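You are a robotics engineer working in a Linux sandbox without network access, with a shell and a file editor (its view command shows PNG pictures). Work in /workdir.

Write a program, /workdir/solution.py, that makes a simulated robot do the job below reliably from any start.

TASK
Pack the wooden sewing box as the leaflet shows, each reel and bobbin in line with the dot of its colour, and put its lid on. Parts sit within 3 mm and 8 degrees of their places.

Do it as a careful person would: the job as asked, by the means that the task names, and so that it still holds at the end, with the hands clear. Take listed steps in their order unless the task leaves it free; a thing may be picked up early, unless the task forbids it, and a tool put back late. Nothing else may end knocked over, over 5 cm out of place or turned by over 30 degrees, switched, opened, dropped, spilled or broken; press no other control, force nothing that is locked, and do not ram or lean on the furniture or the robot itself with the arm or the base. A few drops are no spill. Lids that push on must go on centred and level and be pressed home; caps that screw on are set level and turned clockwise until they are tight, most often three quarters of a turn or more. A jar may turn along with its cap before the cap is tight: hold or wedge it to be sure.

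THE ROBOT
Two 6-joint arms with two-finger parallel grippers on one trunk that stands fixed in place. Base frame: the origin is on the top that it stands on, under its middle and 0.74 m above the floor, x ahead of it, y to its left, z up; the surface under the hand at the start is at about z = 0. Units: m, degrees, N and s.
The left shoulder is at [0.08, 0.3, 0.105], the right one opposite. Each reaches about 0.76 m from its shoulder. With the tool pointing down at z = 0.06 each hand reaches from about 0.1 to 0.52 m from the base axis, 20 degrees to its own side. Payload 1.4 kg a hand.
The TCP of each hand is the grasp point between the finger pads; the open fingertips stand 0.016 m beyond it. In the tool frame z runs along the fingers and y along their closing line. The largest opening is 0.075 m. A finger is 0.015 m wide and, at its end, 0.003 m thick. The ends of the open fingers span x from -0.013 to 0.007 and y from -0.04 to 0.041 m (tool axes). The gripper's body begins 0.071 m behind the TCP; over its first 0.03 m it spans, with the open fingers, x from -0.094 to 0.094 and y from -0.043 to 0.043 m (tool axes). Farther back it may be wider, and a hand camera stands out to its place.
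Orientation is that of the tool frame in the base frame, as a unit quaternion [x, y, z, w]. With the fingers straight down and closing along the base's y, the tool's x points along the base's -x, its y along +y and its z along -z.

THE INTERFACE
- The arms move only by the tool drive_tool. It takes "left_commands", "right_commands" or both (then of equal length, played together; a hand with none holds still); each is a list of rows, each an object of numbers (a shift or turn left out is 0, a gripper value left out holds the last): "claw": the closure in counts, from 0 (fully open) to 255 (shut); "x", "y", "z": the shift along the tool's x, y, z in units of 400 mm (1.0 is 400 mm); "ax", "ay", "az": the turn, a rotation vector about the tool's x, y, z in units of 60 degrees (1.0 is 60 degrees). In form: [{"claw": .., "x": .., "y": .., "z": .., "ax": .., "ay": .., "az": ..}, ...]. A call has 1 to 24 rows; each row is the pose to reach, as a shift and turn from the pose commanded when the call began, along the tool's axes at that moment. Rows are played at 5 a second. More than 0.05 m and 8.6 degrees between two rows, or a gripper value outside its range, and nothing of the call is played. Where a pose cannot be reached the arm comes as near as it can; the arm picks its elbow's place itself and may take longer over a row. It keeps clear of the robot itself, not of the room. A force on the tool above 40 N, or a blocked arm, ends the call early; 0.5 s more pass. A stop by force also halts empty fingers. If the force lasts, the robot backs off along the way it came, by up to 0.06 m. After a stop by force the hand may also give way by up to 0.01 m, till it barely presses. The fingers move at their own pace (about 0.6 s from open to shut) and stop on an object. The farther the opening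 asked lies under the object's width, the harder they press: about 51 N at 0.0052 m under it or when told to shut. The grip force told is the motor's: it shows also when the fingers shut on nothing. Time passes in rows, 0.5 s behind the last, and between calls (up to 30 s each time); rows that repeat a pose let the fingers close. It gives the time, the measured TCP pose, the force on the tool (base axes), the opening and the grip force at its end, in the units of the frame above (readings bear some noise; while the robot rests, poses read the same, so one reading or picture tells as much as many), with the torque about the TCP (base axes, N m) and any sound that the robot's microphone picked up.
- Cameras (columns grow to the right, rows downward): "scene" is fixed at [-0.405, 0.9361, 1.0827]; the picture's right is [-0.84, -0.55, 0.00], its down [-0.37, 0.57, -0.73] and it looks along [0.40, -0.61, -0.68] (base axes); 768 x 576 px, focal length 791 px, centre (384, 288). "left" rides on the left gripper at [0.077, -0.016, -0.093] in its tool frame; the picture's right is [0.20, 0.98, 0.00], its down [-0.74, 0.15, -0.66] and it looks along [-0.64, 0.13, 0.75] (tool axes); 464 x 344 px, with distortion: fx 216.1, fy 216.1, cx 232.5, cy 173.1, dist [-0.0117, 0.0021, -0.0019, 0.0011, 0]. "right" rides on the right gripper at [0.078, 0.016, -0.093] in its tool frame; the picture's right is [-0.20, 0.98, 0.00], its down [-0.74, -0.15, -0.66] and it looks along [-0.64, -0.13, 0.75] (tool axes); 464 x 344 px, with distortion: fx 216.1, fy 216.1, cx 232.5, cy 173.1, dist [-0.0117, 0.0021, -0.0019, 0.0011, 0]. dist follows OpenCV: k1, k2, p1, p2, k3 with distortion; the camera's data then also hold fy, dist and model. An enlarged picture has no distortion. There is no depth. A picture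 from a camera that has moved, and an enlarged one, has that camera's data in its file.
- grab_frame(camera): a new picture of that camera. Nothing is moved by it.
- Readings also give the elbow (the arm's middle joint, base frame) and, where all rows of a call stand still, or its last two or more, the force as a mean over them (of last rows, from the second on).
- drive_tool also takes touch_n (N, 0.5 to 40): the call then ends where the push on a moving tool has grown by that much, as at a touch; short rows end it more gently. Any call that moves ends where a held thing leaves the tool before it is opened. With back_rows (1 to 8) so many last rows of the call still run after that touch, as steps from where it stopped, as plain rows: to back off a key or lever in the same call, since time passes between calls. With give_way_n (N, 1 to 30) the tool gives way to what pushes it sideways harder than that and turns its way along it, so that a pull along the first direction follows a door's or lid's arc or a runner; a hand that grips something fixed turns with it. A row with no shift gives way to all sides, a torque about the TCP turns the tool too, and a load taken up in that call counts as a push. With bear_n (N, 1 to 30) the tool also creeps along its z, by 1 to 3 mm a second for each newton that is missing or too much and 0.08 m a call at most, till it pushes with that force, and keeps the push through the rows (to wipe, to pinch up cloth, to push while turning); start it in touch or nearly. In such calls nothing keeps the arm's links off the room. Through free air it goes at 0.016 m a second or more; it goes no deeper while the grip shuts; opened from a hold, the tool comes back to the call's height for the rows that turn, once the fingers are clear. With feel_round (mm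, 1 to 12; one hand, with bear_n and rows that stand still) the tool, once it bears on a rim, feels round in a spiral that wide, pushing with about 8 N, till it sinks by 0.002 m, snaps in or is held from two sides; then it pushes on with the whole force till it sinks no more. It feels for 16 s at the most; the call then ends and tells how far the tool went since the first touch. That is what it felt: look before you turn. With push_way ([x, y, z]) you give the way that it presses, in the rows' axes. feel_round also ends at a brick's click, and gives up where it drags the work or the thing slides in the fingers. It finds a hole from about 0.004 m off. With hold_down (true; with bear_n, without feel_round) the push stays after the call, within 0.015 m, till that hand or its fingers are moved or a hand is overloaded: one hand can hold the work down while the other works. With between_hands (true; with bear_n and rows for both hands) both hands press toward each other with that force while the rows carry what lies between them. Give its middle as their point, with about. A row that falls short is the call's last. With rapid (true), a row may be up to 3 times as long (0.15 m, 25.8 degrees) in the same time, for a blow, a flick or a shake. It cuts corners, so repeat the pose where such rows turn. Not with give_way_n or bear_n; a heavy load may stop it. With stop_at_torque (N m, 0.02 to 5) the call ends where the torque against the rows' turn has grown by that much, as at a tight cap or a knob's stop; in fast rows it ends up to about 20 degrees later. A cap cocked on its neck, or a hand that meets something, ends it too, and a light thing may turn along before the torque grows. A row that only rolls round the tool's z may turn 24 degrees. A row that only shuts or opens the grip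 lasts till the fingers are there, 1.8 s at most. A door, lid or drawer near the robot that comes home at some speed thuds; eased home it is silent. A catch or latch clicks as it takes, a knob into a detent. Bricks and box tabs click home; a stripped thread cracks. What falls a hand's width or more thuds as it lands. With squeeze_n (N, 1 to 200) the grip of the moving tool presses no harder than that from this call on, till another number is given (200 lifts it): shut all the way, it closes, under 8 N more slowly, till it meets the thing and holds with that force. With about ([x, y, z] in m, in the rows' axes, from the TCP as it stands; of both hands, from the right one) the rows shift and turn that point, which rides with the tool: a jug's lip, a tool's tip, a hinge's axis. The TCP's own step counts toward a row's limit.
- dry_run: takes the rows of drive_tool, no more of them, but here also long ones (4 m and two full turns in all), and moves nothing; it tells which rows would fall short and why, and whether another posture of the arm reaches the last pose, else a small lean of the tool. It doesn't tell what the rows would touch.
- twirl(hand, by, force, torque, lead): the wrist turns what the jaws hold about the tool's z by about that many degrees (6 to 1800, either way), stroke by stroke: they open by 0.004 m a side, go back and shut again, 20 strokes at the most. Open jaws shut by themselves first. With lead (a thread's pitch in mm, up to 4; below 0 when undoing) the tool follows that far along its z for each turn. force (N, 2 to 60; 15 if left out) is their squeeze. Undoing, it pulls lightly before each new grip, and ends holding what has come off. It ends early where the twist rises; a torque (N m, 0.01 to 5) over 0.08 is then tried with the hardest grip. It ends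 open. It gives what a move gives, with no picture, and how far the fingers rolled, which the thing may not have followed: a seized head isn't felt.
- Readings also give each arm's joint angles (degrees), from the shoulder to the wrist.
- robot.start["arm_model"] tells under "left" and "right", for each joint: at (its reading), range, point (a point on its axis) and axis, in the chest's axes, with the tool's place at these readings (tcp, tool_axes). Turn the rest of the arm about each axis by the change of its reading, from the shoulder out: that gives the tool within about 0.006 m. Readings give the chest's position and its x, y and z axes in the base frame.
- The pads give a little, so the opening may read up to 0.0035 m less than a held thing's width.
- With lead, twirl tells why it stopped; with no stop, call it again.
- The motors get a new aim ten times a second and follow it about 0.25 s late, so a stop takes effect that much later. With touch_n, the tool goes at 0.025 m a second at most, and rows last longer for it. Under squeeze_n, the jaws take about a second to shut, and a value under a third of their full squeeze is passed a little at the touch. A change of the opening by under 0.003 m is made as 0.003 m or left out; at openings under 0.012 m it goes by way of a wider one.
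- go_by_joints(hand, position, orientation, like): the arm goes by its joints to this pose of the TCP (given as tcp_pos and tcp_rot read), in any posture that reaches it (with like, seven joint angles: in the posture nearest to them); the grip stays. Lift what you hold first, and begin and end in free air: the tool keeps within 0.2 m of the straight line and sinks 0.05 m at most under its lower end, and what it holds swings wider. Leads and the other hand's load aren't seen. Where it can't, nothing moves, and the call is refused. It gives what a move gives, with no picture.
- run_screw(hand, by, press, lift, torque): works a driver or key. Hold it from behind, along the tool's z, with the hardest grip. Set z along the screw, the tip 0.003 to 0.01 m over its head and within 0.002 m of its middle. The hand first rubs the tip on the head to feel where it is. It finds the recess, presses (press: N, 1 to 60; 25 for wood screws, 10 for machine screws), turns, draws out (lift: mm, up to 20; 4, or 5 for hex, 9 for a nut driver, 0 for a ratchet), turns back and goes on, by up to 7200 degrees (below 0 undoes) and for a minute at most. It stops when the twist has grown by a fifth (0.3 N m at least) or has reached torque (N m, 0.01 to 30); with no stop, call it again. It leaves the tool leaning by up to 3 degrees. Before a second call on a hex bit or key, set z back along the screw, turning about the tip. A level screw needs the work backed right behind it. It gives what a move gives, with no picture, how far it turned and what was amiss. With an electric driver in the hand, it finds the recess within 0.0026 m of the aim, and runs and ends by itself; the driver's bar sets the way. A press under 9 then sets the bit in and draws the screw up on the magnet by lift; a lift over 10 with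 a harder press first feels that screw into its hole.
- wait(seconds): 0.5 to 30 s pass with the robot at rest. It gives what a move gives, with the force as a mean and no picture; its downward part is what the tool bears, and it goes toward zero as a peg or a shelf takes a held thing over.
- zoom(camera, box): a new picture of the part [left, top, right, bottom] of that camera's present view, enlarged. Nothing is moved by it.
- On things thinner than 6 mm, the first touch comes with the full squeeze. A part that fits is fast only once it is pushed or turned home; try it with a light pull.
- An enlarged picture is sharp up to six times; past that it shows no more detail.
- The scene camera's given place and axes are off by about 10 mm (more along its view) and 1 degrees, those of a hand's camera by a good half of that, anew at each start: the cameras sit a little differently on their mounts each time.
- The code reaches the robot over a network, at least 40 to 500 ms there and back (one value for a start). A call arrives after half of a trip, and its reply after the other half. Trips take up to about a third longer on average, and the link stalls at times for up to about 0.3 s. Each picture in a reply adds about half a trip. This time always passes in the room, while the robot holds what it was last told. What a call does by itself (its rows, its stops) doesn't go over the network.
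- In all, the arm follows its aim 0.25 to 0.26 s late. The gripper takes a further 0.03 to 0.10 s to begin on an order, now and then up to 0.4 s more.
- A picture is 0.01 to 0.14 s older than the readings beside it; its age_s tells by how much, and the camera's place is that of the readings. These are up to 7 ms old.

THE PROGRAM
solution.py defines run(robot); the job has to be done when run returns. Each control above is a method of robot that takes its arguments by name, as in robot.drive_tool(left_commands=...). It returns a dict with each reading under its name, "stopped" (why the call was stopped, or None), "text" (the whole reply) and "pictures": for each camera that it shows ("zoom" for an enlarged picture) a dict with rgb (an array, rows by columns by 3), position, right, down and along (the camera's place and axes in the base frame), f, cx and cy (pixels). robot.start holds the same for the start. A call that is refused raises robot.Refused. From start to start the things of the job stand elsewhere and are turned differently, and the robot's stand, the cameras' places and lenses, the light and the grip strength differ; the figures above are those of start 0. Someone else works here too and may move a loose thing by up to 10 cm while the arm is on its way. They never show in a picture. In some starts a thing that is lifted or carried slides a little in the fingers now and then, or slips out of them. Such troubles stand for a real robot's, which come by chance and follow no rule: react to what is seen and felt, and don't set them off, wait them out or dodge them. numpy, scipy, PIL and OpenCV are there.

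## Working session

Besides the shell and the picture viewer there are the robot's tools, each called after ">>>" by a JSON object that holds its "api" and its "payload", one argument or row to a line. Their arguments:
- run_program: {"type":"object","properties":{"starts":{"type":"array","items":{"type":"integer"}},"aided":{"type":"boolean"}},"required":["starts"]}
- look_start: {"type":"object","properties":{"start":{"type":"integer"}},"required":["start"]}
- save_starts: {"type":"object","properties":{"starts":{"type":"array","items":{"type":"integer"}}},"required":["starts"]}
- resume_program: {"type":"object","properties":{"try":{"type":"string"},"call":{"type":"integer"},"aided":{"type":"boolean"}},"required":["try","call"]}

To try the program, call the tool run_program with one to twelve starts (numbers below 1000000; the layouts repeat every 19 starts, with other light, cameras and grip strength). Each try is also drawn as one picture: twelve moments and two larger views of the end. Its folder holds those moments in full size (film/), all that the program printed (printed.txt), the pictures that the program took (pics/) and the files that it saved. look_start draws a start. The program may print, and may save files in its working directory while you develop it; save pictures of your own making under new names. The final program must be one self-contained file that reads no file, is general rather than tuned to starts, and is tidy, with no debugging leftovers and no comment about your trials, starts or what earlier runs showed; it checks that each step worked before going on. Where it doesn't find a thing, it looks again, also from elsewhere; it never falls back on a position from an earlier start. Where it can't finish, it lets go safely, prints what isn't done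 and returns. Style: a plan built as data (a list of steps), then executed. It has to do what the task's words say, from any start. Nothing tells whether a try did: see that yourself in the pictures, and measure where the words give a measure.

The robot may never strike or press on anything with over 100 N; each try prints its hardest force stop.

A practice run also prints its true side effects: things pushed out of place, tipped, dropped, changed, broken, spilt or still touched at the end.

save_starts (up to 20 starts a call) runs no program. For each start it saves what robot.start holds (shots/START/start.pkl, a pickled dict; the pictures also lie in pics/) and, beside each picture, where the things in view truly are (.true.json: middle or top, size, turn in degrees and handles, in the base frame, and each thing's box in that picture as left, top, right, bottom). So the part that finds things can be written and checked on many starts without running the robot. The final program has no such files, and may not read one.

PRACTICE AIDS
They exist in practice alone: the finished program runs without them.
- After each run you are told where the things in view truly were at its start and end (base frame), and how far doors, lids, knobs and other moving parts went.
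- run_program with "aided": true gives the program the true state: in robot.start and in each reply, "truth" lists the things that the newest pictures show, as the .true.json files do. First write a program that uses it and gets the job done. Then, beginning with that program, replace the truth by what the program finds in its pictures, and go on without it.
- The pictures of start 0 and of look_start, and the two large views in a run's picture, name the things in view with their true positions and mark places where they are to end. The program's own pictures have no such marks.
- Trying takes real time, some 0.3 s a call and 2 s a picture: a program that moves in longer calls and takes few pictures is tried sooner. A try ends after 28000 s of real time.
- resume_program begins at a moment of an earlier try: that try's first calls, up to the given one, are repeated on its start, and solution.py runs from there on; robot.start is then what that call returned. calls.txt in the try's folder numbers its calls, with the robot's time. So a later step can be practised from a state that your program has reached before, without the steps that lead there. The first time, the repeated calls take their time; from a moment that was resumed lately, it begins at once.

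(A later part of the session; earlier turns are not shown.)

```bash
cd /workdir && cat mod/skills.py
```

```text
from search import *

# ---------------------------------------------------------------- taking and placing

SQUEEZE, HOPS, HOVER, LEAN = 45, 14, 3 * MM, 9 * DEG
JUST_GRIPPED, AT_REST, SLID = spread((1.5, 0.6, 1.5), 0.8), spread((0.8, 0.4, 0.8), (0.5, 1.3, 0.5)), spread((3.5, 0.6, 3.5), (1.5, 7, 1.5))
EDGEWISE, FLATWISE = spread((0.2, 0.6, 0.2), (0.8, 0.1, 1)), spread((4, 0.1, 4), (0.1, 6, 0.1))


def about_centre(cov, tool, centre):
    """The covariance of a twist, given about the pinch in the tool's axes, about another point in the outer axes."""
    A = block_diag(tool[:3, :3], tool[:3, :3])
    A[:3, 3:] = np.cross(tool[:3, :3].T, centre - apply(tool, PINCH)).T
    return A @ cov @ A.T


class Hunch:
    """Where a seat may truly be, as shifts and a turn from where it is seen, after the places where the part did not go in.
    It is least sure along the line of sight."""

    def __init__(self, part, ray):
        self.half, self.play = part.kind.shape.hi[1::-1] * (not part.kind.round), np.array(part.play) * MM
        steps = np.array(list(itertools.product(range(-9, 10), range(-9, 10), range(-4, 5) if self.half.any() else [0])))
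        self.spots, self.odds = steps * (0.5 * MM, 0.5 * MM, 0.3 * DEG), 1 + dot(steps ** 2, 1 / np.array([12, 12, 6]))
        self.odds = (self.odds - (steps[:, :2] @ unit(ray)[:2]) ** 2 / 13) ** -4

    def enters(self, spot):
        off = np.abs(spot[..., None, :] - self.spots)
        return 0.5 - 0.5 * np.tanh((off[..., :2] + off[..., 2:] * self.half - self.play).max(-1) / (0.5 * MM))

    def best(self):
        spots = self.spots[np.argsort(-self.odds)[:150]]
        return spots[(self.enters(spots) @ self.odds).argmax()]

    def rule_out(self, spot):
        self.odds *= 1 - 0.8 * self.enters(spot)


class Packer(Finder):
    """Takes parts and sets them down under the hands' cameras. perch is the hand that works low down and the height above it;
    first_grip is how the held part sat in the fingers when it was lifted or last slid."""

    perch, first_grip, width = None, None, 0.0

    def router(self, part, goal, *without):
        spare = [shift(z=6 * MM) @ self.props['lid board'].T] if part.kind.shape is LID else []
        return Router(self.belief, self.terrain(part, *without), part.kind, goal, part.T, spare)

    def approach(self, move):
        """Brings the tool to where it can come straight down, over the box to above its rim; tells whether it could."""
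        if not np.isfinite(move.cost):
            raise NoGrip('no grip fits')
        lifts = np.linspace(move.lift, max(move.lift, move.final * ((RIM + 6) * MM - move.T[Z, 3])), 5)
        reached = joint_room(self.belief.joints(move.hand, shift(z=lifts) @ move.tool)) > 1.5 * DEG
        self.perch, above, opening = None, shift(z=max(lifts[reached], default=move.lift)) @ move.tool, None if self.held else self.gape(move)
        self.park(*set(SIDE) - {move.hand})
        try:
            self.travel(move.hand, self.belief.joints(move.hand, above), opening, [self.belief.joints(move.hand, move.tool)])
        except NoWay:
            dev('  no way')
            self.belief.shunned[move.hand].append((self.belief.joints(move.hand, move.tool), 20))
            return False
        self.arms[move.hand].home_in(above, opening)
        self.perch = move.hand, move.tool[Z, 3] + move.lift
        return True

    def withdraw(self):
        if self.perch:
            hand, height = self.perch
            self.arms[hand].rise(max(height - self.arms[hand].tool[Z, 3], MM), bool(self.held))
            self.perch = None

    def gape(self, move):
        """How wide the fingers may open above a part, to be out of the camera's way."""
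        terrain, tool = self.terrain(), shift(z=move.lift - 4 * MM) @ move.tool
        return max(w for w in (WIDE, 0.055, 0.04, move.opening) if w == move.opening or terrain.clearance(carry(tool, hand_balls(w))) > 5 * MM)

    def close_up(self, camera, body):
        return self.picture(camera, body.centre + 1.5 * (body.corners - body.centre), 4.5)

    def sight(self, view, part, near, far, T=None):
        """Where a view shows a part: near its place or near T, unless it fits clearly better farther off; and whether it does."""
        others, body = self.scenery(view, part), part.body
        near = Sighting(view, body if T is None else Body(body.shape, T), others, part.kind.colour, near)
        far = Sighting(view, body, others, part.kind.colour, far)
        dev('   ', *(f'{s.match:.2f}/{s.score:.2f}' for s in (near, far)), f'seen {near.seen:.2f}', end='')
        return (far, True) if far.score + 0.5 * far.match > near.score + 0.5 * near.match + 0.1 else (near, False)

    # ------------------------------------------------------------ taking

    def study(self, part, hand):
        """Looks at a part from close by, and tells how far above its ground it seems to be."""
        view = self.picture(hand)
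        self.align(view)
        self.review(view, part)
        view, shape = self.close_up(hand, part.body), part.kind.shape
        far = spread((5, 5, 4), (0.6, 0.6, 2)) if shape is LID else spread((4, 4, 1.5), 4)
        sighting, _ = self.sight(view, part, spread((1.5, 1.5, 1), 1), far)
        T, tilt = sighting.T, np.arccos(min(abs(sighting.T[Z, Z]), 1))
        dev(' study', (T - part.T)[:3, 3] / MM, f'tilt {tilt / DEG:.1f}', true_off(self, view, part, T))
        dump(self, view, part, part.T, 'study')  # dev
        if sighting.match + sighting.score < (1.25 if shape is LID else 0.9) or min(sighting.score, sighting.seen) < 0.2:
            if part.vouched:
                return 0.0
            part.lost = True
            raise Trouble(f'the {part.name} is not seen where it was')
        centre, level = apply(T, shape.centre), min(tilt, 90 * DEG - tilt) < 5 * DEG
        if tilt < 5 * DEG or part.kind.round:
            heading, pitch = T[:2, X if tilt < 5 * DEG else Z], np.arccos(np.clip(T[Z, Z], -1, 1))
            pitch = np.round(pitch / (90 * DEG)) * 90 * DEG if level else pitch
            T = shift(*centre) @ turn(Z, np.arctan2(*heading[::-1])) @ turn(Y, pitch) @ shift(*-shape.centre)
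        above = apply(T, shape.points)[:, Z].min() - self.ground(centre, part)
        above *= level and abs(above) < 4 * MM
        part.T = shift(z=-above) @ T
        return above

    def take(self, part, goal):
        move = self.router(part, goal).take(part.T)
        for _ in range(6):
            if not self.approach(move):
                move = self.router(part, goal).take(part.T)
                continue
            above = self.study(part, move.hand)
            last, move = move, self.router(part, goal).take(part.T, nearness=2.0)
            dev('  take', move.hand, f'cost {move.cost:.1f} room {move.room / MM:.1f} above {above / MM:.1f}')
            if move.hand == last.hand and alike(move.tool, last.tool, 8 * MM, 10 * DEG):
                break
        else:
            raise Trouble(f'no grip on the {part.name}')
        arm, tool, part.vouched = self.arms[move.hand], shift(z=above) @ move.tool, False
        arm.home_in(shift(z=move.lift - 4 * MM) @ tool, move.opening)
        self.perch = move.hand, tool[Z, 3] + move.lift
        lag = arm.descend(tool)
        dev('  down', (arm.tool - tool)[:3, 3] / MM, arm.sag / DEG)
        if lag < 3.5 * MM:
            before = arm.tool  # dev
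            arm.grip(0, squeeze_n=SQUEEZE)
            grip = inv(arm.tool) @ shift(z=above) @ part.T
            dev('  grip', f'{arm.opening / MM:.1f}', move.width / MM, (inv(before) @ arm.tool)[:3, 3] / MM)
            if -4.5 * MM < arm.opening - move.width < 1.5 * MM:
                self.held, self.holder, self.width = part, move.hand, move.width
                self.grip = self.first_grip = shift(y=-apply(grip, part.kind.shape.centre)[Y]) @ grip
                self.withdraw()
                return self.check_load(JUST_GRIPPED)
            arm.grip(move.opening)
        self.belief.shunned[move.hand].append((arm.q, 3))
        part.lost = True
        raise Trouble(f'the fingers missed the {part.name}')

    def check_load(self, doubt=AT_REST, slip=SLID):
        """Measures how the held part sits in the fingers; it may have slid."""
        part, centre = self.held, apply(self.load(), self.held.kind.shape.centre)
        view = self.close_up(self.holder, Body(part.kind.shape, self.load()))
        tool = self.arms[self.holder].tool
        sighting, slid = self.sight(view, part, about_centre(doubt, tool, centre), about_centre(slip, tool, centre), tool @ self.first_grip)
        dump(self, view, part, part.T, 'load')  # dev
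        d = untwist(inv(tool) @ sighting.T @ inv(self.first_grip), apply(inv(tool), part.body.centre))  # dev
        if sighting.quality > 0.42:
            self.grip = inv(tool) @ sighting.T
            if slid or doubt is JUST_GRIPPED:
                self.first_grip = self.grip
        dev(' load' + ' SLID' * slid, d[:3] / MM, d[3:] / DEG, true_off(self, view, part, self.load()))

    # ------------------------------------------------------------ placing

    def put(self, goal):
        """Brings the held part to its seat at goal, or to a stop on the way."""
        part, arm, router = self.held, self.arms[self.holder], self.router(self.held, goal)
        move = router.put(arm.hand, self.grip, self.width)
        for _ in range(6):
            dev('  put', f'cost {move.cost:.1f} room {move.room / MM:.1f}', move.final, move.T[:3, 3] / MM if move.hand else '')
            if not self.approach(move):
                move = router.put(arm.hand, self.grip, self.width)
                continue
            if move.final:
                self.watch()
            else:
                self.check_load()
            last, move = move, router.put(arm.hand, self.grip, self.width, nearness=2.0)
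            if move.final == last.final and alike(move.tool, last.tool, 8 * MM, 10 * DEG):
                break
        else:
            raise Trouble(f'no way to set the {part.name} down')
        if move.final:
            self.insert(move)
        else:
            arm.glide(shift(z=4 * MM) @ move.tool)
            lag = arm.glide(shift(z=-3 * MM) @ move.tool, 2 * MM)
            dev('  stop', lag / MM)
        arm.ease()
        arm.grip(move.opening)
        self.held, part.packed, part.T = None, move.final, move.T
        self.withdraw()
        if move.final:
            arm.grip(self.gape(move))
            self.inspect(part, arm.hand)

    def spot_box(self, view, mm):
        """How well a view shows the box, which may have shifted by so much."""
        self.belief.loosen('box', spread((mm, mm, 0), (0, 0, mm / 3.5)))
        score = self.align(view).get('box', 0)
        dev(f'    box {score:.2f}' + '!' * (mm > 1), end='')
        return score

    def watch(self):
        """Looks at the held part and at the box under it, which only the lid hides."""
        if self.held.kind.shape is not LID:
            view = self.picture(self.holder)
            if self.spot_box(view, 0.7) < 0.45 and self.spot_box(view, 6) < 0.55:
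                dump(self, view, self.held, self.held.T, 'nobox')  # dev
                self.belief.shunned[self.holder].append((self.arms[self.holder].q, 2))
                raise Trouble('the box is not seen where it was')
        if self.held.kind.shape is DIVIDER and self.look_across():
            self.check_load(EDGEWISE, EDGEWISE)
        else:
            self.check_load()

    def look_across(self):
        """Measures from the other hand how a flat part, which its own hand sees edge-on, sits in the fingers; tells whether it showed."""
        part, (other,), box = self.held, set(SIDE) - {self.holder}, self.landmark('box')
        self.face(other, part.body.centre)
        view = self.picture(other, np.vstack([box.corners, part.body.corners + (0, 0, 0.03)]))
        aligned, others, tool = self.align(view).get('box', 0) > 0.45, self.scenery(view, part), self.arms[self.holder].tool
        fit = Fit(view, [part.body], others, part.body.centre, about_centre(FLATWISE, tool, part.body.centre))
        dump(self, view, part, fit.motion @ part.T, 'across')  # dev
        d = untwist(inv(tool) @ fit.motion @ tool, PINCH)  # dev
        dev(f'\n  across {aligned} {fit.score:.2f} {fit.count}', d[:3] / MM, d[3:] / DEG, self.arms[other].q / DEG)
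        if shown := aligned and fit.score > 0.5 and fit.count > 40:
            self.grip = self.first_grip = inv(tool) @ fit.motion @ part.T
        return shown

    def over(self, move, height, spot=(0, 0, 0), lean=None):
        """The tool's pose that holds the part so high over its seat, shifted and turned by spot, and leaning over one end of its foot."""
        grip, goal, lean = self.grip, self.goal(self.held), move.lean if lean is None else lean
        end = np.sign(lean) * self.held.kind.shape.hi[X]
        there = shift(*spot[:2], height) @ turn(Z, spot[2]) @ shift(end - lean / LEAN * 3 * MM) @ turn(Y, lean) @ shift(-end)
        return goal @ there @ inv(goal) @ self.held.kind.nearest(goal, move.tool @ grip) @ inv(grip)

    def off_seat(self, move):
        """How far the held part is shifted and turned from its seat, and how high above it the highest corner of its foot is."""
        goal, kind = self.goal(self.held), self.held.kind
        T = inv(goal) @ self.arms[self.holder].tool @ inv(self.over(move, 0)) @ goal
        corners = kind.shape.corners * (1, 1, 0) * 0.9 * (not kind.round)
        return np.r_[T[:2, 3], np.arctan2(T[Y, X], T[X, X])], apply(T, corners)[:, Z].max()

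    def insert(self, move):
        """Lowers the held part softly; while it is held up, looks where it has landed, hops to the likeliest place and tries there."""
        part, shape, arm, catch = self.held, self.held.kind.shape, self.arms[self.holder], self.held.catch * MM
        if shape is DIVIDER:
            self.duck_in(move)
        move.lean = lean = self.leaning(move) if shape is CHALK else 0.0
        knack = self.tip_in if lean else {DIVIDER: self.rub_in, LID: self.tuck_in}.get(shape, self.lower)
        arm.home_in(self.over(move, catch + HOVER))
        self.watch()
        hunch, drift = Hunch(part, (part.body.centre - self.belief.camera(arm.hand)[:3, 3]) @ self.goal(part)[:3, :3]), np.zeros(3)
        for _ in range(3 if shape is LID else HOPS):
            spot, move.lean = hunch.best(), lean
            aim = spot - drift
            for _ in range(3):
                arm.home_in(self.over(move, catch + HOVER, aim))
                off = np.abs(self.off_seat(move)[0] - aim)
                dev('  hover', spot / (MM, MM, DEG), (self.off_seat(move)[0] - aim) / (MM, MM, DEG), f'{(self.off_seat(move)[1] - catch) / MM:.1f}')
                if (off[:2] + off[2] * hunch.half < np.maximum(0.75 * hunch.play, 0.6 * MM)).all():
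                    break
            if knack(move, aim):
                return
            felt = self.off_seat(move)  # dev
            self.watch()
            landed, height = self.off_seat(move)
            dev('  BLOCKED', landed / (MM, MM, DEG), f'rest {(catch - height) / MM:.1f} felt', felt[0] / (MM, MM, DEG), f'{(catch - felt[1]) / MM:.1f}')
            if part.tight and self.press_home(move):
                return
            hunch.rule_out(landed)
            drift += 0.3 * np.clip(landed - spot, *np.outer((-1, 1), (1.5 * MM, 1.5 * MM, 0.5 * DEG)))
            arm.rise(max(catch - height, 0) + 2 * HOVER, True)
        if shape not in (DIVIDER, LID):
            self.belief.shunned[arm.hand].append((arm.q, 4))
        raise Trouble(f'the {part.name} does not go in')

    def leaning(self, move):
        """Toward which end there is room for the chalk to lean on its way in."""
        terrain, low = self.terrain(), self.held.catch * MM - 8 * MM
        tools = np.array([[self.over(move, low, (x * lean / LEAN * MM, 0, 0), lean) for x in (0, 4)] for lean in (LEAN, -LEAN)])
        cost = strain(self.belief, terrain, self.holder, tools, self.width, 0, 12 * MM, self.held.body.corners)[0].max(1)
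        dev('  lean', cost)
        return (LEAN, -LEAN)[cost.argmin()] * np.isfinite(cost.min())

    def tip_in(self, move, spot):
        """Dips the low end of a leaning part into its slot, draws it up to the slot's end and rights it; tells whether it got home."""
        arm, catch, lean = self.arms[self.holder], self.held.catch * MM, move.lean
        arm.glide(self.over(move, catch - 6.5 * MM, spot), 2.5 * MM)
        dev('  dip', self.off_seat(move)[0] / (MM, MM, DEG), f'{(catch - self.off_seat(move)[1]) / MM:.1f}', arm.force)
        if self.off_seat(move)[1] > catch - 3.6 * MM:
            return False
        way = [(2, 1), (4, 1), (6, 1), (7, 1), *((3 + 4 * share, share) for share in (1, 0.85, 0.65, 0.45, 0.25, 0.1, 0))]
        spot, move.lean = self.off_seat(move)[0] * (0, 1, 1), 0.0
        arm.sweep(self.belief.joints(arm.hand, np.array([self.over(move, catch - 6.5 * MM, spot + (x * lean / LEAN * MM, 0, 0), share * lean)
                                                          for x, share in way])))
        dev('  righted', self.off_seat(move)[0] / (MM, MM, DEG), f'{(catch - self.off_seat(move)[1]) / MM:.1f}', arm.force)
        return self.lower(move, self.off_seat(move)[0])

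    def duck_in(self, move):
        """Takes the divider past the box's rim turned aside, where it has room at both ends."""
        arm, low = self.arms[self.holder], self.held.catch * MM + 2 * HOVER
        spot = max([(0, 0, 21 * DEG), (0, 0, -21 * DEG)], key=lambda s: joint_room(self.belief.joints(arm.hand, self.over(move, low, s))))
        arm.home_in(self.over(move, (RIM - FLOOR) * MM + 2 * HOVER, spot))
        if arm.descend(self.over(move, low, spot), 3 * MM) > 3.5 * MM:
            raise Trouble('the divider is caught on the rim')
        arm.glide(self.over(move, low))

    def rub_in(self, move, spot):
        """Lowers the divider; if it lands on its guides, rubs it to and fro so that its ends drop into their slots."""
        arm, across = self.arms[self.holder], self.goal(self.held)[:3, Y]
        if self.lower(move, spot):
            return True
        landed, sway = arm.tool, 0
        for end in (7, -7, 11, -11, 0):
            way, sway = np.linspace(sway, end, abs(end - sway) // 2 + 1)[1:, None] * across - (0, 0, 4), end
            arm.sweep(self.belief.joints(arm.hand, shift(*way.T * MM) @ landed))
            dev('  rub', end, self.off_seat(move)[0] / (MM, MM, DEG), f'{(landed - arm.tool)[Z, 3] / MM:.1f} {self.off_seat(move)[1] / MM:.1f}', arm.force)
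        return self.lower(move, self.off_seat(move)[0])

    def tuck_in(self, move, spot):
        """Dips one corner of the lid into the box, draws it up to the box's corner and levels it; tells whether it got home."""
        arm, goal, level = self.arms[self.holder], self.goal(self.held), self.over(move, 0, spot)

        def tipped(aside, height, share=1.0):
            return goal @ shift(aside * MM, aside * MM, height * MM) @ turn(X, 2 * DEG * share) @ turn(Y, -1.3 * DEG * share) @ inv(goal) @ level

        arm.home_in(tipped(4.5, 16))
        arm.descend(tipped(4.5, 5), 4 * MM)
        dev('  dip', self.off_seat(move)[0] / (MM, MM, DEG), f'{(arm.tool - level)[Z, 3] / MM:.1f}', arm.force)
        way = [*((aside, 4.5) for aside in (2.5, 0.5, -1.5, -3.5, -5.5, -7, -7)), (-7, 3, 0.7), (-6.5, 1.5, 0.4), (-6, 0, 0.15), (-5, -1, 0), (-3, -1, 0)]
        arm.sweep(self.belief.joints(arm.hand, np.array([tipped(*step) for step in way])))
        dev('  levelled', self.off_seat(move)[0] / (MM, MM, DEG), f'{(arm.tool - level)[Z, 3] / MM:.1f} {self.off_seat(move)[1] / MM:.1f}', arm.force)
        self.belief.loosen('box', spread((2, 2, 0), (0, 0, 0.5)))
        return self.lower(move, self.off_seat(move)[0])

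    def lower(self, move, spot):
        """Lowers the held part in short steps; tells whether it got home."""
        part, arm, catch = self.held, self.arms[self.holder], self.held.catch * MM
        floor, extra = min(move.drop, part.kind.drop) - 2 * MM, 2.5 * MM
        height = max(min(catch, self.off_seat(move)[1]) - 5 * MM, floor)
        while True:
            lag = arm.glide(self.over(move, height, spot), 2.5 * MM if height > catch - 8 * MM else 4 * MM)
            reached = self.off_seat(move)[1]
            dev('  in', f'{height / MM:.1f} lag {lag / MM:.1f}', self.off_seat(move)[0] / (MM, MM, DEG), f'{reached / MM:.1f}', arm.force)
            if lag < 2.5 * MM and height > floor:
                height = height - 9 * MM if height > floor + 12 * MM else floor
            elif extra and floor + 3.5 * MM < reached < catch - 0.8 * MM and not part.tight:
                height, extra = height - extra, 0
            else:
                break
        return self.press_home(move)

    def press_home(self, move):
        """Presses the held part home, once it is in; tells whether it got there."""
        part, arm, catch = self.held, self.arms[self.holder], self.held.catch * MM
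        floor = min(move.drop, part.kind.drop) - 2 * MM
        if self.off_seat(move)[1] > catch - (1 if part.tight else 2.5) * MM:
            return False
        for force in (12, 19, 26) if part.tight else (5,):
            if force <= part.tight or floor + 3.5 * MM < self.off_seat(move)[1] < catch - 2 * MM:
                spot, height = self.off_seat(move)
                arm.press(self.over(move, max(floor + 2 * MM, height - 7 * MM), spot), self.goal(part)[:3, 3], force)
                dev('  after', f'{self.off_seat(move)[1] / MM:.1f}')
        return self.off_seat(move)[1] < max(min(0.6 * catch, 6 * MM), min(catch - 2.5 * MM, floor + 5 * MM))

    # ------------------------------------------------------------ checking

    def verdict(self, part, view):
        """Whether a view shows a packed part on its seat (None if it doesn't tell), and where it does show it."""
        sighting, _ = self.sight(view, part, spread((0.5, 0.5, 0.7), 1), spread((1.5, 1.5, 3.5), (5, 5, 2)))
        off, tilt = apply(sighting.T, part.kind.shape.centre) - part.body.centre, angle_between(sighting.T[:3, Z], part.T[:3, Z])
        most_off, most_tilt = (np.array([12, 12, 3.5]) * MM, 0.9 * DEG) if part.kind.shape is LID else (2.8 * MM, 7 * DEG)
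        dev(' seat', part.name, off / MM, f'tilt {tilt / DEG:.1f}', true_off(self, view, part, part.T))
        if sighting.seen < 0.3:
            return None, part.T
        return sighting.match + sighting.score > 0.8 and length(off / most_off) < 1 and tilt < most_tilt, sighting.T

    def inspect(self, part, hand):
        """Looks whether a part is on its seat, if need be from other sides too; if not, it counts as loose again."""
        against = []
        for side in (None, 0.8, -0.8):
            views = self.glimpse(part.body.centre, side, 0.13) if side else [self.picture(hand)]
            for view in views:
                if not side:
                    self.align(view)
                self.things()
                view = self.close_up(view.name, part.body)
                dump(self, view, part, part.T, 'seat')  # dev
                seated, T = self.verdict(part, view)
                if seated:
                    return
                against += [T] * (seated is not None)
            if len(against) > 1:
                break
        if against:
            part.packed, part.T = False, against[-1]
            raise Trouble(f'the {part.name} is not on its seat')
```

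```bash
cd /workdir && cat mod/world.py; ls mod_036; diff mod/skills.py mod_036/skills.py | head -80
```

```text
from planner import *

# ---------------------------------------------------------------- the things of the job


@dataclasses.dataclass(eq=False)
class Part:
    """seat is its place in the box (mm, degrees), catch how high above that it can be caught, and play how far off,
    along and across, it still goes in; tight is the least force that presses it home. T is where it was last seen;
    it is lost when it was missed there since, and vouched for when a search has then found it in that very place."""
    name: str
    kind: Kind
    seat: tuple
    catch: float
    play: tuple
    tight: float = 0
    T: np.ndarray = None
    packed: bool = False
    lost: bool = False
    vouched: bool = False
    tries: int = 0

    @property
    def body(self):
        return Body(self.kind.shape, self.T)


def make_parts():
    """The parts, those first that are the easiest to tell from the rest."""
    flat = [(22, 0, 0, 8, 0), (28, 0, 0, 8, 0.25), (33, 0, 0, 8, 1.25), (22, 90, 0, 40, 1), (28, 90, 0, 40, 1.25), (22, 90, 3.5, 40, 2), (28, 90, 3.5, 40, 2.25)]
    along = [(height, 0, offset, 5, abs(offset) / 25 + height / 30 - 1) for height in (30, 38) for offset in (0, -25, 25, -50, 50, -68, 68)]
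    return [Part('lid', Kind(LID, 'lid', heights(18, 24), 2, 1, 0), (0, 0, RIM - 6, 0), 6, (3.5, 3.5), 19),
            Part('tape measure', Kind(TAPE, 'pink', heights(48, 14.5, 12.8), drop=1.5), (-34, -2, FLOOR, 0), 5.7, (1.6, 1.6)),
            Part('pincushion', Kind(CUSHION, 'green', heights(40, 17, 20, 23), flips=1, drop=4), (100, 52, FLOOR, 0), 7.6, (0.9, 0.9)),
            Part('needle tube', Kind(TUBE, 'purple', heights(16, 34, 43), lean=6, drop=5), (100, -26, FLOOR, 0), 15.6, (0.9, 0.9)),
            Part('divider', Kind(DIVIDER, 'beech', along, 2, 2, 0), (64, 0, FLOOR, 90), 46.1, (6, 0.7)),
            *(Part(f'{t} reel', Kind(reel_shape(t), t, heights(30, 26, 33), drop=5), (0, 50, FLOOR, 0), 26.1, (1.5, 1.5)) for t in THREADS[::-1]),
            Part('chalk', Kind(CHALK, 'chalk', flat, 2, 4, 6, 4), (100, -62, FLOOR, 0), 13.4, (3, 0.6)),
            *(Part(f'{t} bobbin', Kind(bobbin_shape(t), t, heights(20, 7.4, 8.6, 9.8)), (0, -56, SHELF, 0), 9.2, (1.3, 1.3), 12)
              for t in THREADS[::-1]),
            Part('thimble', Kind(THIMBLE, 'brass', [*heights(18, 8, 11), (16.3, 0, 0, 17, 2)], flips=1, drop=3), (100, 6, 26.6, 0), 12, (2, 2))]


BOX_SIDE, BOARD_SIDE, LID_SIDE = np.array([(0.34, 0.17), (0.34, -0.13), (0.34, 0.47)])
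PART_AREAS = (((0.27, 0.57), (-0.38, 0.13)), ((0.01, 0.32), (-0.38, 0.13)))
UNEXPLORED = Body(Shape([(100, 520, -400, 700, 0, 70, 'table'), (520, 760, -400, 700, 0, 250, 'paper')], pitch=100), np.eye(4))
OVER_PLATES = Body(Shape([(22, 98, 197 * s, 403 * s, 0, 62, 'plate') for s in (-1, 1)], pitch=100), np.eye(4))
ASIDE = {hand: np.array([(base, *bend, 0, 0) for base in bases for bend in ((-60, 120, 80), (-35, 125, 70), (0, 80, 80))]) * DEG
         for hand, bases in (('left', (75, 0, 40, 110, 140, -35)), ('right', (0, 30, 60)))}


def grid(area, n=7, height=0.02):
    return np.array([(x, y, height) for x in np.linspace(*area[0], n) for y in np.linspace(*area[1], n)])


def around(point, reach):
    return (point[X] - reach, point[X] + reach), (point[Y] - reach, point[Y] + reach)


class World:
    """What is known of the table, and the looks that keep it up to date."""

    def __init__(self, robot):
        self.robot, self.belief = robot, Belief(robot.start)
        self.arms = {hand: Arm(robot, hand, self.belief) for hand in SIDE}
        self.gain = {name: white_balance(picture['rgb']) for name, picture in robot.start['pictures'].items()}
        self.lens = {name: View(name, picture, self.gain[name]) for name, picture in robot.start['pictures'].items()}
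        self.parts = {part.name: part for part in make_parts()}
        self.landmarks, self.props, self.wall, self.dots = {}, {}, -0.39, np.zeros((5, 5))
        self.surveyed, self.held, self.holder, self.grip = False, None, None, None

    # ------------------------------------------------------------ bodies

    def landmark(self, name):
        return Body(self.landmarks[name], self.belief.place(name))

    def goal(self, part):
        x, y, z, yaw = part.seat
        if part.kind.colour in THREADS:
            x = COLUMNS[self.threads().index(part.kind.colour)]
        return self.belief.place('box') @ shift(x * MM, y * MM, z * MM) @ turn(Z, yaw * DEG)

    def threads(self):
        """The dots' colours from one end of the shelf to the other."""
        return tuple(THREADS[k] for k in linear_sum_assignment(self.dots)[1])

    def load(self):
        return self.belief.tool(self.holder) @ self.grip

    def covered(self):
        """Whether the lid lies on the box, be it askew."""
        lid = self.parts['lid']
        return lid.T is not None and lid is not self.held and length((lid.T - self.belief.place('box'))[:2, 3]) < 0.08

    def things(self, *but):
        for part in self.parts.values():
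            if part.packed or part is self.held:
                part.T = self.goal(part) if part.packed else self.load()
        return [part.body for part in self.parts.values() if part.T is not None and part not in but]

    def fixtures(self, *but):
        return [STAND, POSTS, *self.props.values(), *(self.landmark(name) for name in self.landmarks if name not in but)]

    def scenery(self, view, *but):
        """All bodies that a view may show, but for some."""
        bodies = [TABLE, *self.fixtures(*but), *self.things(*but)]
        if view.name in SIDE:
            bodies += [Body(PALM, view.tool), *fingers(view.tool, view.opening)]
        return bodies

    def terrain(self, *but):
        wall = Body(Shape([(-90, 760, -600, self.wall / MM, 0, 600, 'table')], pitch=100), np.eye(4))
        return Terrain([wall, OVER_PLATES, *self.fixtures(), *self.things(self.held, *but), *([] if self.surveyed else [UNEXPLORED])])

    # ------------------------------------------------------------ moving about

    def travel(self, hand, goal, opening=None, then=()):
        """Takes an arm to some joint angles, if it can then go on to others."""
        arm = self.arms[hand]
        if np.abs(goal - arm.q).max() > 0.8 * DEG:
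            gripper = hand_balls(round(max(arm.opening, opening or 0), 2))[::2]
            load = apply(self.grip, self.held.kind.outline[::2]) if self.held and hand == self.holder else np.zeros((1, 3))
            for way in routes(self.belief, self.terrain(), hand, goal, gripper, np.c_[load, np.full(len(load), MM)])[:12:3]:
                if arm.allowed([*way, *then]):
                    return arm.follow(way, opening)
            raise NoWay(f'no free way for the {hand} arm')

    def park(self, *hands):
        for hand in hands:
            try:
                self.travel(hand, PARKED[hand])
            except NoWay:
                self.arms[hand].rise(0.05)
                self.travel(hand, PARKED[hand])

    def unblock(self, points):
        """Moves the arms to where they hide the fewest of some points from the scene camera."""
        eye = self.belief.camera('scene')[:3, 3]
        rays = unit(points - eye)
        for hand, postures in ASIDE.items():
            balls = self.belief.balls(hand, np.vstack([self.belief.q[hand], postures]))
            centres = balls[..., :3] - eye
            hidden = ((centres ** 2).sum(-1)[..., None] - (centres @ rays.T) ** 2 < (balls[..., 3:] + 0.01) ** 2).any(1).mean(1)
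            cost = hidden[1:] + 0.015 * length(postures - self.belief.q[hand]) + 0.02
            for k in np.argsort(cost)[:np.sum(cost < hidden[0])]:
                with contextlib.suppress(NoWay):
                    self.travel(hand, postures[k])
                    break

    def face(self, hand, point):
        """Turns the camera of a folded arm toward a point."""
        postures = ASIDE[hand][ASIDE[hand][:, 1] < 0]
        cameras = self.belief.tool(hand, postures) @ self.belief.place(hand)
        for k in np.argsort(-dot(cameras[:, :3, Z], unit(point - cameras[:, :3, 3]))):
            with contextlib.suppress(NoWay):
                return self.travel(hand, postures[k], WIDE)

    def visit(self, hand, point, side=0.0, distance=0.18):
        """Turns a hand's camera on a point, from so far to the side; tells whether it could."""
        out = point - SHOULDER[hand]
        yaw, tilt, far = np.array(list(itertools.product(np.arange(-75, 76, 15) * DEG, np.arange(0, 46, 15) * DEG, (0.1, 0.13, 0.17, 0.22)))).T
        tools = shift(*point) @ turn(Z, np.arctan2(out[Y], out[X]) + yaw) @ turn(Y, np.pi - tilt) @ shift(0.35 * far - 0.04, 0, -far)
        q, (other,) = self.belief.joints(hand, tools), set(SIDE) - {hand}
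        cost = np.where((joint_room(q) > 3 * DEG) & (tools[:, Z, 3] > 0.11), np.abs(yaw - side) + tilt + 8 * np.abs(far - distance), np.inf)
        for k in np.argsort(cost)[:min(np.isfinite(cost).sum(), 4)]:
            with contextlib.suppress(NoWay):
                self.park(other)
                self.travel(hand, q[k], WIDE)
                return True
        return False

    # ------------------------------------------------------------ looking

    def picture(self, name, points=None, most=6.0):
        """A view of a camera, enlarged up to most times to hold some points."""
        if points is None:
            picture = self.robot.grab_frame(camera=name)['pictures'][name]
        else:
            lens = self.lens[name]
            lens.T = self.belief.camera(name)
            uv = np.clip(lens.project(points), 0, lens.size)
            size = np.clip((np.ptp(uv, axis=0) / lens.size).max(), 1 / most, 1) * lens.size
            corner = np.clip((uv.min(0) + uv.max(0) - size) / 2, 0, lens.size - size)
            picture = self.robot.zoom(camera=name, box=np.r_[corner, corner + size].astype(int).tolist())['pictures']['zoom']
        view = View(name, picture, self.gain[name])
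        if name in SIDE:
            self.belief.moved(name, inverse(name, view.T @ inv(self.belief.origin[name])))
            view.tool, view.opening = self.belief.tool(name), self.arms[name].opening
        self.belief.frame(view)
        view.truth = self.robot.truth  # dev
        return view

    def align(self, view, *but):
        """Corrects the belief by the landmarks in a view, and tells how well each one that should show did."""
        scores, board = {}, self.belief.place('board') if 'board' in self.landmarks else None
        for name in [name for name in self.landmarks if name not in but]:
            body = self.landmark(name)
            if view.shows(view.project(apply(body.T, body.shape.points[::7]))).mean() > 0.03:
                fit = self.belief.learn(view, functools.partial(self.belief.place, name), [body], self.scenery(view, name, *but))
                scores |= {name: fit.score} if fit.count >= 40 else {}
                if view.name in SIDE:
                    view.tool = self.belief.tool(view.name)
        if board is not None:
            for thing in (*self.parts.values(), *self.props.values()):
                if thing.T is not None:
                    thing.T = self.belief.place('board') @ inv(board) @ thing.T
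        return scores

    def overview(self, area, *but):
        self.unblock(grid(area))
        view = self.picture('scene', grid(area))
        self.align(view, *but)
        return view

    def calibrate(self, view, steps, place, bodies, others):
        """Finds how a camera sits on its mount from some bodies of the robot, trying steps to all sides; tells whether they showed well."""
        def fitted(guess):
            belief = copy.deepcopy(self.belief)
            belief.state(view.name)[:] += guess
            belief.frame(view)
            fit = belief.learn(view, functools.partial(place, belief), bodies, others, noise=spread(0.2, 0.15))
            return fit.score * min(fit.count / 200, 1) ** 0.25, belief

        score, best = max(map(fitted, np.vstack([np.zeros(6), steps, -steps])), key=lambda tried: tried[0])
        dev('calibrate', view.name, f'{score:.2f}', best.state(view.name) / np.repeat([MM, DEG], 3))
        if score > 0.55:
            self.belief.x, self.belief.P = best.x, best.P
        return score > 0.55

    def calibrate_hand(self, hand):
        view = self.picture(hand, apply(self.belief.tool(hand), [(x, y, z) for x, z in ((0.01, 0.035), (-0.05, -0.05)) for y in (-0.06, 0.06)]))
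        return self.calibrate(view, np.eye(3, 6) * np.c_[[7, 7, 11]] * MM, lambda belief, x: belief.tool(hand, x=x), fingers(view.tool, view.opening), [])

    def calibrate_scene(self):
        steps = np.pad([(1, 1), (1, -1), (0, 2), (2, 0)], ((0, 0), (3, 1))) * 0.9 * DEG
        return self.calibrate(self.picture('scene'), steps, lambda belief, x: np.eye(4), [STAND], [TABLE, POSTS])
__pycache__
arm.py
belief.py
dev.py
geometry.py
head.txt
job.py
planner.py
search.py
shapes.py
skills.py
vision.py
world.py
7d6
< EDGEWISE, FLATWISE = spread((0.2, 0.6, 0.2), (0.8, 0.1, 1)), spread((4, 0.1, 4), (0.1, 6, 0.1))
150c149
<     def check_load(self, doubt=AT_REST, slip=SLID):
---
>     def check_load(self, doubt=AT_REST):
155c154
<         sighting, slid = self.sight(view, part, about_centre(doubt, tool, centre), about_centre(slip, tool, centre), tool @ self.first_grip)
---
>         sighting, slid = self.sight(view, part, about_centre(doubt, tool, centre), about_centre(SLID, tool, centre), tool @ self.first_grip)
213,230c212
<         if self.held.kind.shape is DIVIDER and self.look_across():
<             self.check_load(EDGEWISE, EDGEWISE)
<         else:
<             self.check_load()
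< 
<     def look_across(self):
<         """Measures from the other hand how a flat part, which its own hand sees edge-on, sits in the fingers; tells whether it showed."""
<         part, (other,), box = self.held, set(SIDE) - {self.holder}, self.landmark('box')
<         self.face(other, part.body.centre)
<         view = self.picture(other, np.vstack([box.corners, part.body.corners + (0, 0, 0.03)]))
<         aligned, others, tool = self.align(view).get('box', 0) > 0.45, self.scenery(view, part), self.arms[self.holder].tool
<         fit = Fit(view, [part.body], others, part.body.centre, about_centre(FLATWISE, tool, part.body.centre))
<         dump(self, view, part, fit.motion @ part.T, 'across')  # dev
<         d = untwist(inv(tool) @ fit.motion @ tool, PINCH)  # dev
<         dev(f'\n  across {aligned} {fit.score:.2f} {fit.count}', d[:3] / MM, d[3:] / DEG, self.arms[other].q / DEG)
<         if shown := aligned and fit.score > 0.5 and fit.count > 40:
<             self.grip = self.first_grip = inv(tool) @ fit.motion @ part.T
<         return shown
---
>         self.check_load()
305c287
<         spot = max([(0, 0, 21 * DEG), (0, 0, -21 * DEG)], key=lambda s: joint_room(self.belief.joints(arm.hand, self.over(move, low, s))))
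---
>         spot = max([(0, 0, 16 * DEG), (0, 0, -16 * DEG)], key=lambda s: joint_room(self.belief.joints(arm.hand, self.over(move, low, s))))
```

```bash
cd /workdir && cat mod/search.py
```

```text
from world import *

# ---------------------------------------------------------------- finding things

SURE, LIKELY = 0.66, 0.55
LEVEL, ASKEW = spread((0, 0, 0.5), (0.5, 0.5, 0)), spread((2, 2, 2), (10, 10, 10))
HOLDERS = {DIVIDER: shift(0.122, 0, 0.006) @ turn(Z, 90 * DEG), CHALK: shift(0.01, 0.093, 0.006) @ turn(Z, 90 * DEG)}
TOPS = {BOARD: 6 * MM, LID: 12 * MM}
PARTS_AREA = (0.01, 0.57), (-0.38, 0.13)


def upright(x, y, z, T):
    """A level pose with the heading of T."""
    return shift(x, y, z) @ turn(Z, np.arctan2(T[Y, X], T[X, X]))


class Finder(World):
    """Finds the box, the board, the leaflet and the parts, wherever they are."""

    def best_rectangle(self, view, shape, base, area, *but):
        """The pose of a box, board or lid that stands at some height in an area, and the share of its edges that the view shows."""
        others, found = self.scenery(view, *but), [(None, 0.0)]
        taken = [self.belief.place(name)[:3, 3] for name in self.landmarks if name not in but and base < 0.03]
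        for T in shift(z=base) @ np.array(rectangles(view, shape.hi[:2], base + TOPS.get(shape, RIM * MM), area, 9)):
            if any(length(T[:3, 3] - middle) < 0.16 for middle in taken):
                continue
            for twin in (T, T @ turn(Z, np.pi))[:1 + (shape is not LID)]:
                for cov in (spread((7, 7, 4), (0.6, 0.6, 2)) + (view.name in SIDE) * spread(7, 2.5), spread(4, 0.7)):
                    fit = Fit(view, [Body(shape, twin)], others, twin[:3, 3], cov)
                    twin = fit.motion @ twin
                    if fit.score < 0.25:
                        break
                score = fit.score * min(fit.count / 150, 1)
                if shape is LID:
                    score = (score + Fit(view, [Body(KNOB, twin)], [Body(PANEL, twin)], twin[:3, 3], spread(1, 0.3)).score) / 2
                found.append((twin, score))
            if max(score for _, score in found) > 0.64:
                break
        return max(found, key=lambda f: f[1])

    def prospects(self, middle, reach, *but):
        """Views of the place round a point: from the scene camera, and then from the hands."""
        yield self.overview(around(middle, reach), *but)
        for side in (0, 0.9, -0.9):
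            yield from self.glimpse(np.r_[middle[:2], 0.02], side, 0.22, *but)

    def find_rectangle(self, shape, base, middle, *but):
        for reach, least in ((0.25, 0.56), (0.33, 0.45)):
            for view in self.prospects(middle, reach, *but):
                T, score = self.best_rectangle(view, shape, base, around(middle, reach), *but)
                dev('  rectangle', view.name, f'{score:.2f}', T is not None and T[:3, 3] / MM)
                if score > least:
                    return T, view
        raise Trouble('the box, its lid or the board is not to be seen')

    def find_landmark(self, name, shape, middle):
        T, view = self.find_rectangle(shape, 0, middle, name)
        self.landmarks[name] = shape
        doubt = np.diag(self.belief.doubt(view, lambda x: T, T[:3, 3])[1])[:2].max()
        self.belief.put(name, upright(*T[:2, 3], 0, T), spread((8, 8, 0), (0, 0, 1.5)) * (1 + doubt / (5 * MM) ** 2))
        self.align(view)
        return view

    def find_lid(self, middle):
        """The lid lies level: on the box, on its board or on the table."""
        lid, covered = self.parts['lid'], self.covered()
        base = lid.T[Z, 3] if covered else 6 * MM
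        T, view = self.find_rectangle(LID, base, middle, lid)
        ray, base = T[:3, 3] - view.eye, self.ground(T[:3, 3], lid) if self.surveyed and not covered else base
        lid.T, lid.lost = upright(*view.eye + ray * (base - view.eye[Z]) / ray[Z], T), False

    def find_leaflet(self):
        """The leaflet stands behind the board and the box, leaning back."""
        board = self.belief.place('board')
        view = self.overview(((board[X, 3] + 0.14, board[X, 3] + 0.34), (board[Y, 3] + 0.03, board[Y, 3] + 0.56)))
        guesses = board @ shift(0.165, np.array([0.3, 0.25, 0.35, 0.2, 0.4]), 0.002) @ turn(Y, -58 * DEG)
        fits = [(Fit(view, [Body(LEAFLET, T)], self.scenery(view), T[:3, 3], spread((8, 18, 0.5), (0.1, 1, 2))), T) for T in guesses]
        fit, T = max(fits, key=lambda f: f[0].score)
        self.props['leaflet'] = Body(LEAFLET, fit.motion @ T if fit.score > 0.5 else guesses[0])

    def read_dots(self, view):
        points = apply(self.belief.place('box'), np.array([(x, DOT_ROW, SHELF) for x in COLUMNS]) * MM)
        uv, clear = view.project(points), cast(view.eye, unit(points - view.eye), self.scenery(view))[0] > length(points - view.eye) - 2 * MM
        colours, expected = sample(view.rgb, uv), RGB[[PAINTS.index(t) for t in THREADS]]
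        self.dots += (clear & view.shows(uv))[:, None] * length(colours[:, None] - expected)

    def ground(self, point, part):
        """The height of the table, board, floor, shelf or lid that a part would rest on at a point."""
        tops = [0.0]
        for body in (*self.fixtures(), *(b for b in self.things(part) if b.shape is LID)):
            blocks, p = body.shape.blocks, apply(inv(body.T), point)[:2]
            wide = (np.ptp(blocks[:, :2], axis=2) > 0.04) & (blocks[:, :2, 0] < p) & (p < blocks[:, :2, 1])
            tops += list(blocks[wide.all(1), Z, 1] + body.T[Z, 3])
        return max(tops)

    def resting(self, part, view, seed, pitch, yaw):
        """A part, so turned, that rests where a view sees the point seed."""
        shape, ray = part.kind.shape, seed - view.eye
        R = turn(Z, yaw) @ turn(Y, pitch) @ shift(*-shape.centre)
        for _ in range(2):
            seed = view.eye + ray * (self.ground(seed, part) - apply(R, part.kind.outline)[:, Z].min() - view.eye[Z]) / ray[Z]
        return Body(shape, shift(*seed) @ R)

    def postures(self, part, view, seed):
        """Likely poses of a part at a seed, each with the freedom that goes with it: standing, lying or leaning."""
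        kind, others = part.kind, self.scenery(view, part)
        for pitches, yaws, freedom in (((0,), range(0, 1 if kind.round else 180, 20), LEVEL),
                                       ((90,), range(0, 180 if len(kind.flips) > 1 else 360, 36), LEVEL), ((20, 45), range(0, 360, 72), ASKEW)):
            cov = freedom + spread((4, 4, 0), (0, 0, 15))
            patches = [Patch(view, self.resting(part, view, seed, p * DEG, yaw * DEG), others, kind.colour) for p in pitches for yaw in yaws]
            T, match = max((patch.search(cov, 3) for patch in patches if patch.seen > 0.15), key=lambda t: t[1], default=(None, 0))
            if match > 0.25:
                sighting = Sighting(view, Body(kind.shape, T), others, kind.colour, cov * 0.5)
                if sighting.quality > 0.42:
                    yield sighting.T, freedom

    def confirm(self, part, T, freedom, views):
        """A part's pose as all views that show it there have it, and how well they agree with it."""
        shape, cov, votes = part.kind.shape, freedom + spread((3, 3, 0), (0, 0, 4)), []
        for view in views:
            body, others = Body(shape, T), self.scenery(view, part)
            if view.shows(view.project(body.corners)).any() and Patch(view, body, others, part.kind.colour).seen > 0.3:
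                sighting = Sighting(view, body, others, part.kind.colour, cov)
                votes.append(((sighting.match + sighting.score) / 2, sighting.seen * min(view.pixels_per_metre(body.centre) * MM, 1.5)))
                if votes[-1][0] > LIKELY:
                    T, cov = sighting.T, sighting.cov + spread((1.5, 1.5, 0), (0, 0, 1)) + 0.1 * freedom
                elif len(votes) > 1 and max(votes)[0] < LIKELY:
                    break
        quality, weight = np.array([(0.3, 0.2), *votes]).T
        doubt = buried(apply(T, part.kind.outline), [*self.fixtures(), *self.things(part)]) + 0.05 * (freedom is ASKEW)
        return T, quality @ weight / weight.sum() - doubt

    def candidates(self, part, views, area):
        shape, wooden = part.kind.shape, [self.landmark(name) for name in self.landmarks]
        if shape in HOLDERS:
            yield self.belief.place('board') @ HOLDERS[shape], LEVEL
        for view in views:
            known = [*self.things(part), self.props['leaflet'], STAND, POSTS, *(fingers(view.tool, view.opening) if view.name in SIDE else [])]
            for seed in blobs(view, part.kind.colour, min(shape.hi[X], 0.02), shape.centre[Z] + 5 * MM, area, known, wooden, 3):
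                yield from self.postures(part, view, seed)

    def find(self, part, views, area, least, witnesses=(), mirages=()):
        """Looks for a part in some views, but not at the mirages; other views may bear out what they show."""
        best = None, least
        for T, freedom in self.candidates(part, views, area):
            if all(length(apply(T, part.kind.shape.centre) - mirage) > 0.015 for mirage in mirages):
                best = max(best, self.confirm(part, T, freedom, [*views, *witnesses]), key=lambda b: b[1])
            if best[1] > SURE:
                break
        if best[0] is not None:
            part.T, part.lost = best[0], False
            part.quality = best[1]  # dev
        return best[0] is not None

    def glance(self, hand, point, side=0.0, distance=0.18, *but):
        """A view of a point from a hand's camera, if that hand gets there."""
        if (self.held and hand == self.holder) or not self.visit(hand, point, side, distance):
            return []
        view = self.picture(hand)
        self.align(view, *but)
        return [view]

    def glimpse(self, point, side=0.0, distance=0.16, *but):
        """A view of a point from the hand that is nearer to it, or else from the other."""
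        first, second = sorted(SIDE, key=lambda hand: length(self.arms[hand].tool[:3, 3] - point) + length(SHOULDER[hand] - point))
        return self.glance(first, point, side, distance, *but) or self.glance(second, point, side, distance, *but)

    def looks(self, point):
        """Views of the place round a point and then of the whole table, each with the area to search in it."""
        if point is not None:
            yield [self.overview(around(point, 0.14))], around(point, 0.14)
            for side in (0, 0.9, -0.9):
                yield self.glimpse(point * (1, 1, 0), side, 0.2), around(point, 0.16)
        for x, y in itertools.product((0.13, 0.43), (-0.25, 0.05, 0.35)):
            yield [self.overview(around((x, y), 0.17))], around((x, y), 0.17)
        for y, x in itertools.product((-0.15, 0, -0.3, 0.15, 0.35), (0.45, 0.3, 0.13)):
            yield self.glimpse(np.array([x, y, 0]), 0, 0.2), around((x, y), 0.14)

    def borne_out(self, part, views, side):
        """Whether a closer look from so far to the side shows a part's edges where some views have it; failing that look, they must be clear."""
        closer, area = self.glimpse(part.body.centre, side, 0.13), around(part.body.centre, 0.025)
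        zooms = [self.picture(view.name, part.body.centre + grid(around((0, 0), 0.04), 2, 0), 3) for view in closer]
        dev('  hunt', part.name, part.body.centre / MM, f'{part.quality:.2f}')
        if not self.find(part, zooms + closer + views, area, LIKELY - 0.03):
            return False
        for view in zooms:
            sighting = Sighting(view, part.body, self.scenery(view, part), part.kind.colour, spread(2, 2))
            dev(f'  closer {sighting.match:.2f}/{sighting.score:.2f} seen {sighting.seen:.2f}')
            if sighting.seen > 0.3:
                return sighting.score > 0.36
        return self.find(part, views, area, LIKELY + 0.05)

    def hunt(self, part, views=()):
        """Looks for a part that was not seen or is no longer where it was, beginning with some views at hand."""
        last, seen, sides = part.T, [], itertools.cycle((0.5, -0.5, 0))
        if part.kind.shape is LID:
            self.find_lid(last[:3, 3])
        looks = itertools.chain([([*views], PARTS_AREA)], self.looks(None if last is None else part.body.centre))
        while part.lost and (look := next(looks, None)):
            mirages = []
            while part.lost and len(mirages) < 2 and self.find(part, *look, LIKELY - 0.07, seen[-3:], mirages):
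                mirages.append(part.body.centre)
                if not self.borne_out(part, look[0], next(sides)):
                    part.T, part.lost = last, True
            seen += look[0]
        if part.lost:
            raise Trouble(f'the {part.name} is not to be seen')
        dev('  found', part.name, part.body.centre / MM, part.T[Z, :3])
        part.vouched = last is not None and length(part.body.centre - apply(last, part.kind.shape.centre)) < 6 * MM

    def review(self, view, part):
        """Follows up the loose neighbours of a part that a view does not show where they were."""
        for other in self.neighbours(part, 0.16):
            patch = Patch(view, other.body, self.scenery(view, other), other.kind.colour)
            if patch.seen > 0.6 and (match := patch.search(spread((2.5, 2.5, 1), 2), 2)[1]) < 0.3:
                before = other.body.centre  # dev
                self.find(other, [view], around(other.body.centre, 0.13), LIKELY + 0.05)
                dev('  review', other.name, f'{match:.2f}', (other.body.centre - before) / MM)

    def neighbours(self, part, reach):
        """The loose parts near a part, the nearest first."""
        loose = [other for other in self.parts.values() if other.T is not None and not other.packed and other.kind.shape is not LID]
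        apart = {other: length(apply(other.T, other.kind.outline) - part.body.centre).min() for other in loose if other is not part}
        return sorted((other for other in apart if apart[other] < reach), key=apart.get)

    def refind_box(self):
        """Finds the box again, if it is no longer where it was."""
        middle = self.belief.place('box')[:3, 3]
        self.belief.loosen('box', spread((1, 1, 0), (0, 0, 0.3)))
        self.unblock(grid(around(middle, 0.14)))
        score = self.align(self.picture('scene', grid(around(middle, 0.17)))).get('box', 0)
        dev('  landmark', f'{score:.2f}')
        if score < 0.6:
            with contextlib.suppress(Trouble):
                self.find_landmark('box', self.landmarks['box'], middle)
                dev('  REFOUND', (self.belief.place('box')[:3, 3] - middle) / MM)

    # ------------------------------------------------------------ the first look round

    def wake(self):
        """Lifts the hands out of the way, and finds how the cameras sit."""
        for arm in self.arms.values():
            if arm.tool[Z, 3] < 0.16:
                arm.follow([arm.q - np.array([0, 20, 0, 0, 0, 0]) * DEG])
        self.park(*SIDE)
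        for hand in SIDE:
            if not any(self.calibrate_hand(hand) for _ in range(2)):
                raise Trouble(f'the {hand} camera does not show its fingers')
        if not self.calibrate_scene():
            self.unblock(apply(STAND.T, STAND.shape.points[::10]))
            self.calibrate_scene()

    def find_box(self):
        """Finds the box, its lid, the board and the leaflet, and reads the dots."""
        views = [self.find_landmark('box', box_shape(), BOX_SIDE)]
        self.find_landmark('board', BOARD, BOARD_SIDE)
        self.wall = min(self.wall, self.belief.place('board')[Y, 3] - 0.3)
        self.find_leaflet()
        for side in (0, -0.8):
            views += self.glance('left', self.belief.place('box')[:3, 3], side)
        self.find_lid(LID_SIDE)
        self.props['lid board'] = Body(LID_BOARD, shift(z=-6 * MM) @ self.parts['lid'].T)
        for view in views:
            self.read_dots(view)
        if (self.dots.argmin(1) != linear_sum_assignment(self.dots)[1]).sum() > 1:
            raise Trouble('the dots are hard to tell apart')
        self.landmarks['box'] = box_shape(self.threads())
        dev('dots', self.threads(), self.dots.argmin(1))

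    def find_parts(self):
        """Finds the parts; one that stays hidden is searched for when its turn comes."""
        views = [self.overview(area) for area in PART_AREAS]
        for hand, x, y, side in (('left', 0, 0.08, 0), ('right', -0.1, 0, 0), ('right', 0.05, 0, 0.6), ('right', 0.03, -0.08, -0.4)):
            views += self.glance(hand, self.belief.place('board')[:3, 3] + (x, y, 0), side)
        for part in self.parts.values():
            if part.T is None:
                part.lost = not self.find(part, views, PARTS_AREA, LIKELY + 0.05)
                dev('  seen', part.name, part.lost or f'{part.quality:.2f}')
        for part in self.parts.values():
            if part.lost:
                dev('unseen', part.name)
                with contextlib.suppress(Trouble):
                    self.hunt(part, views)
        self.surveyed = True
```

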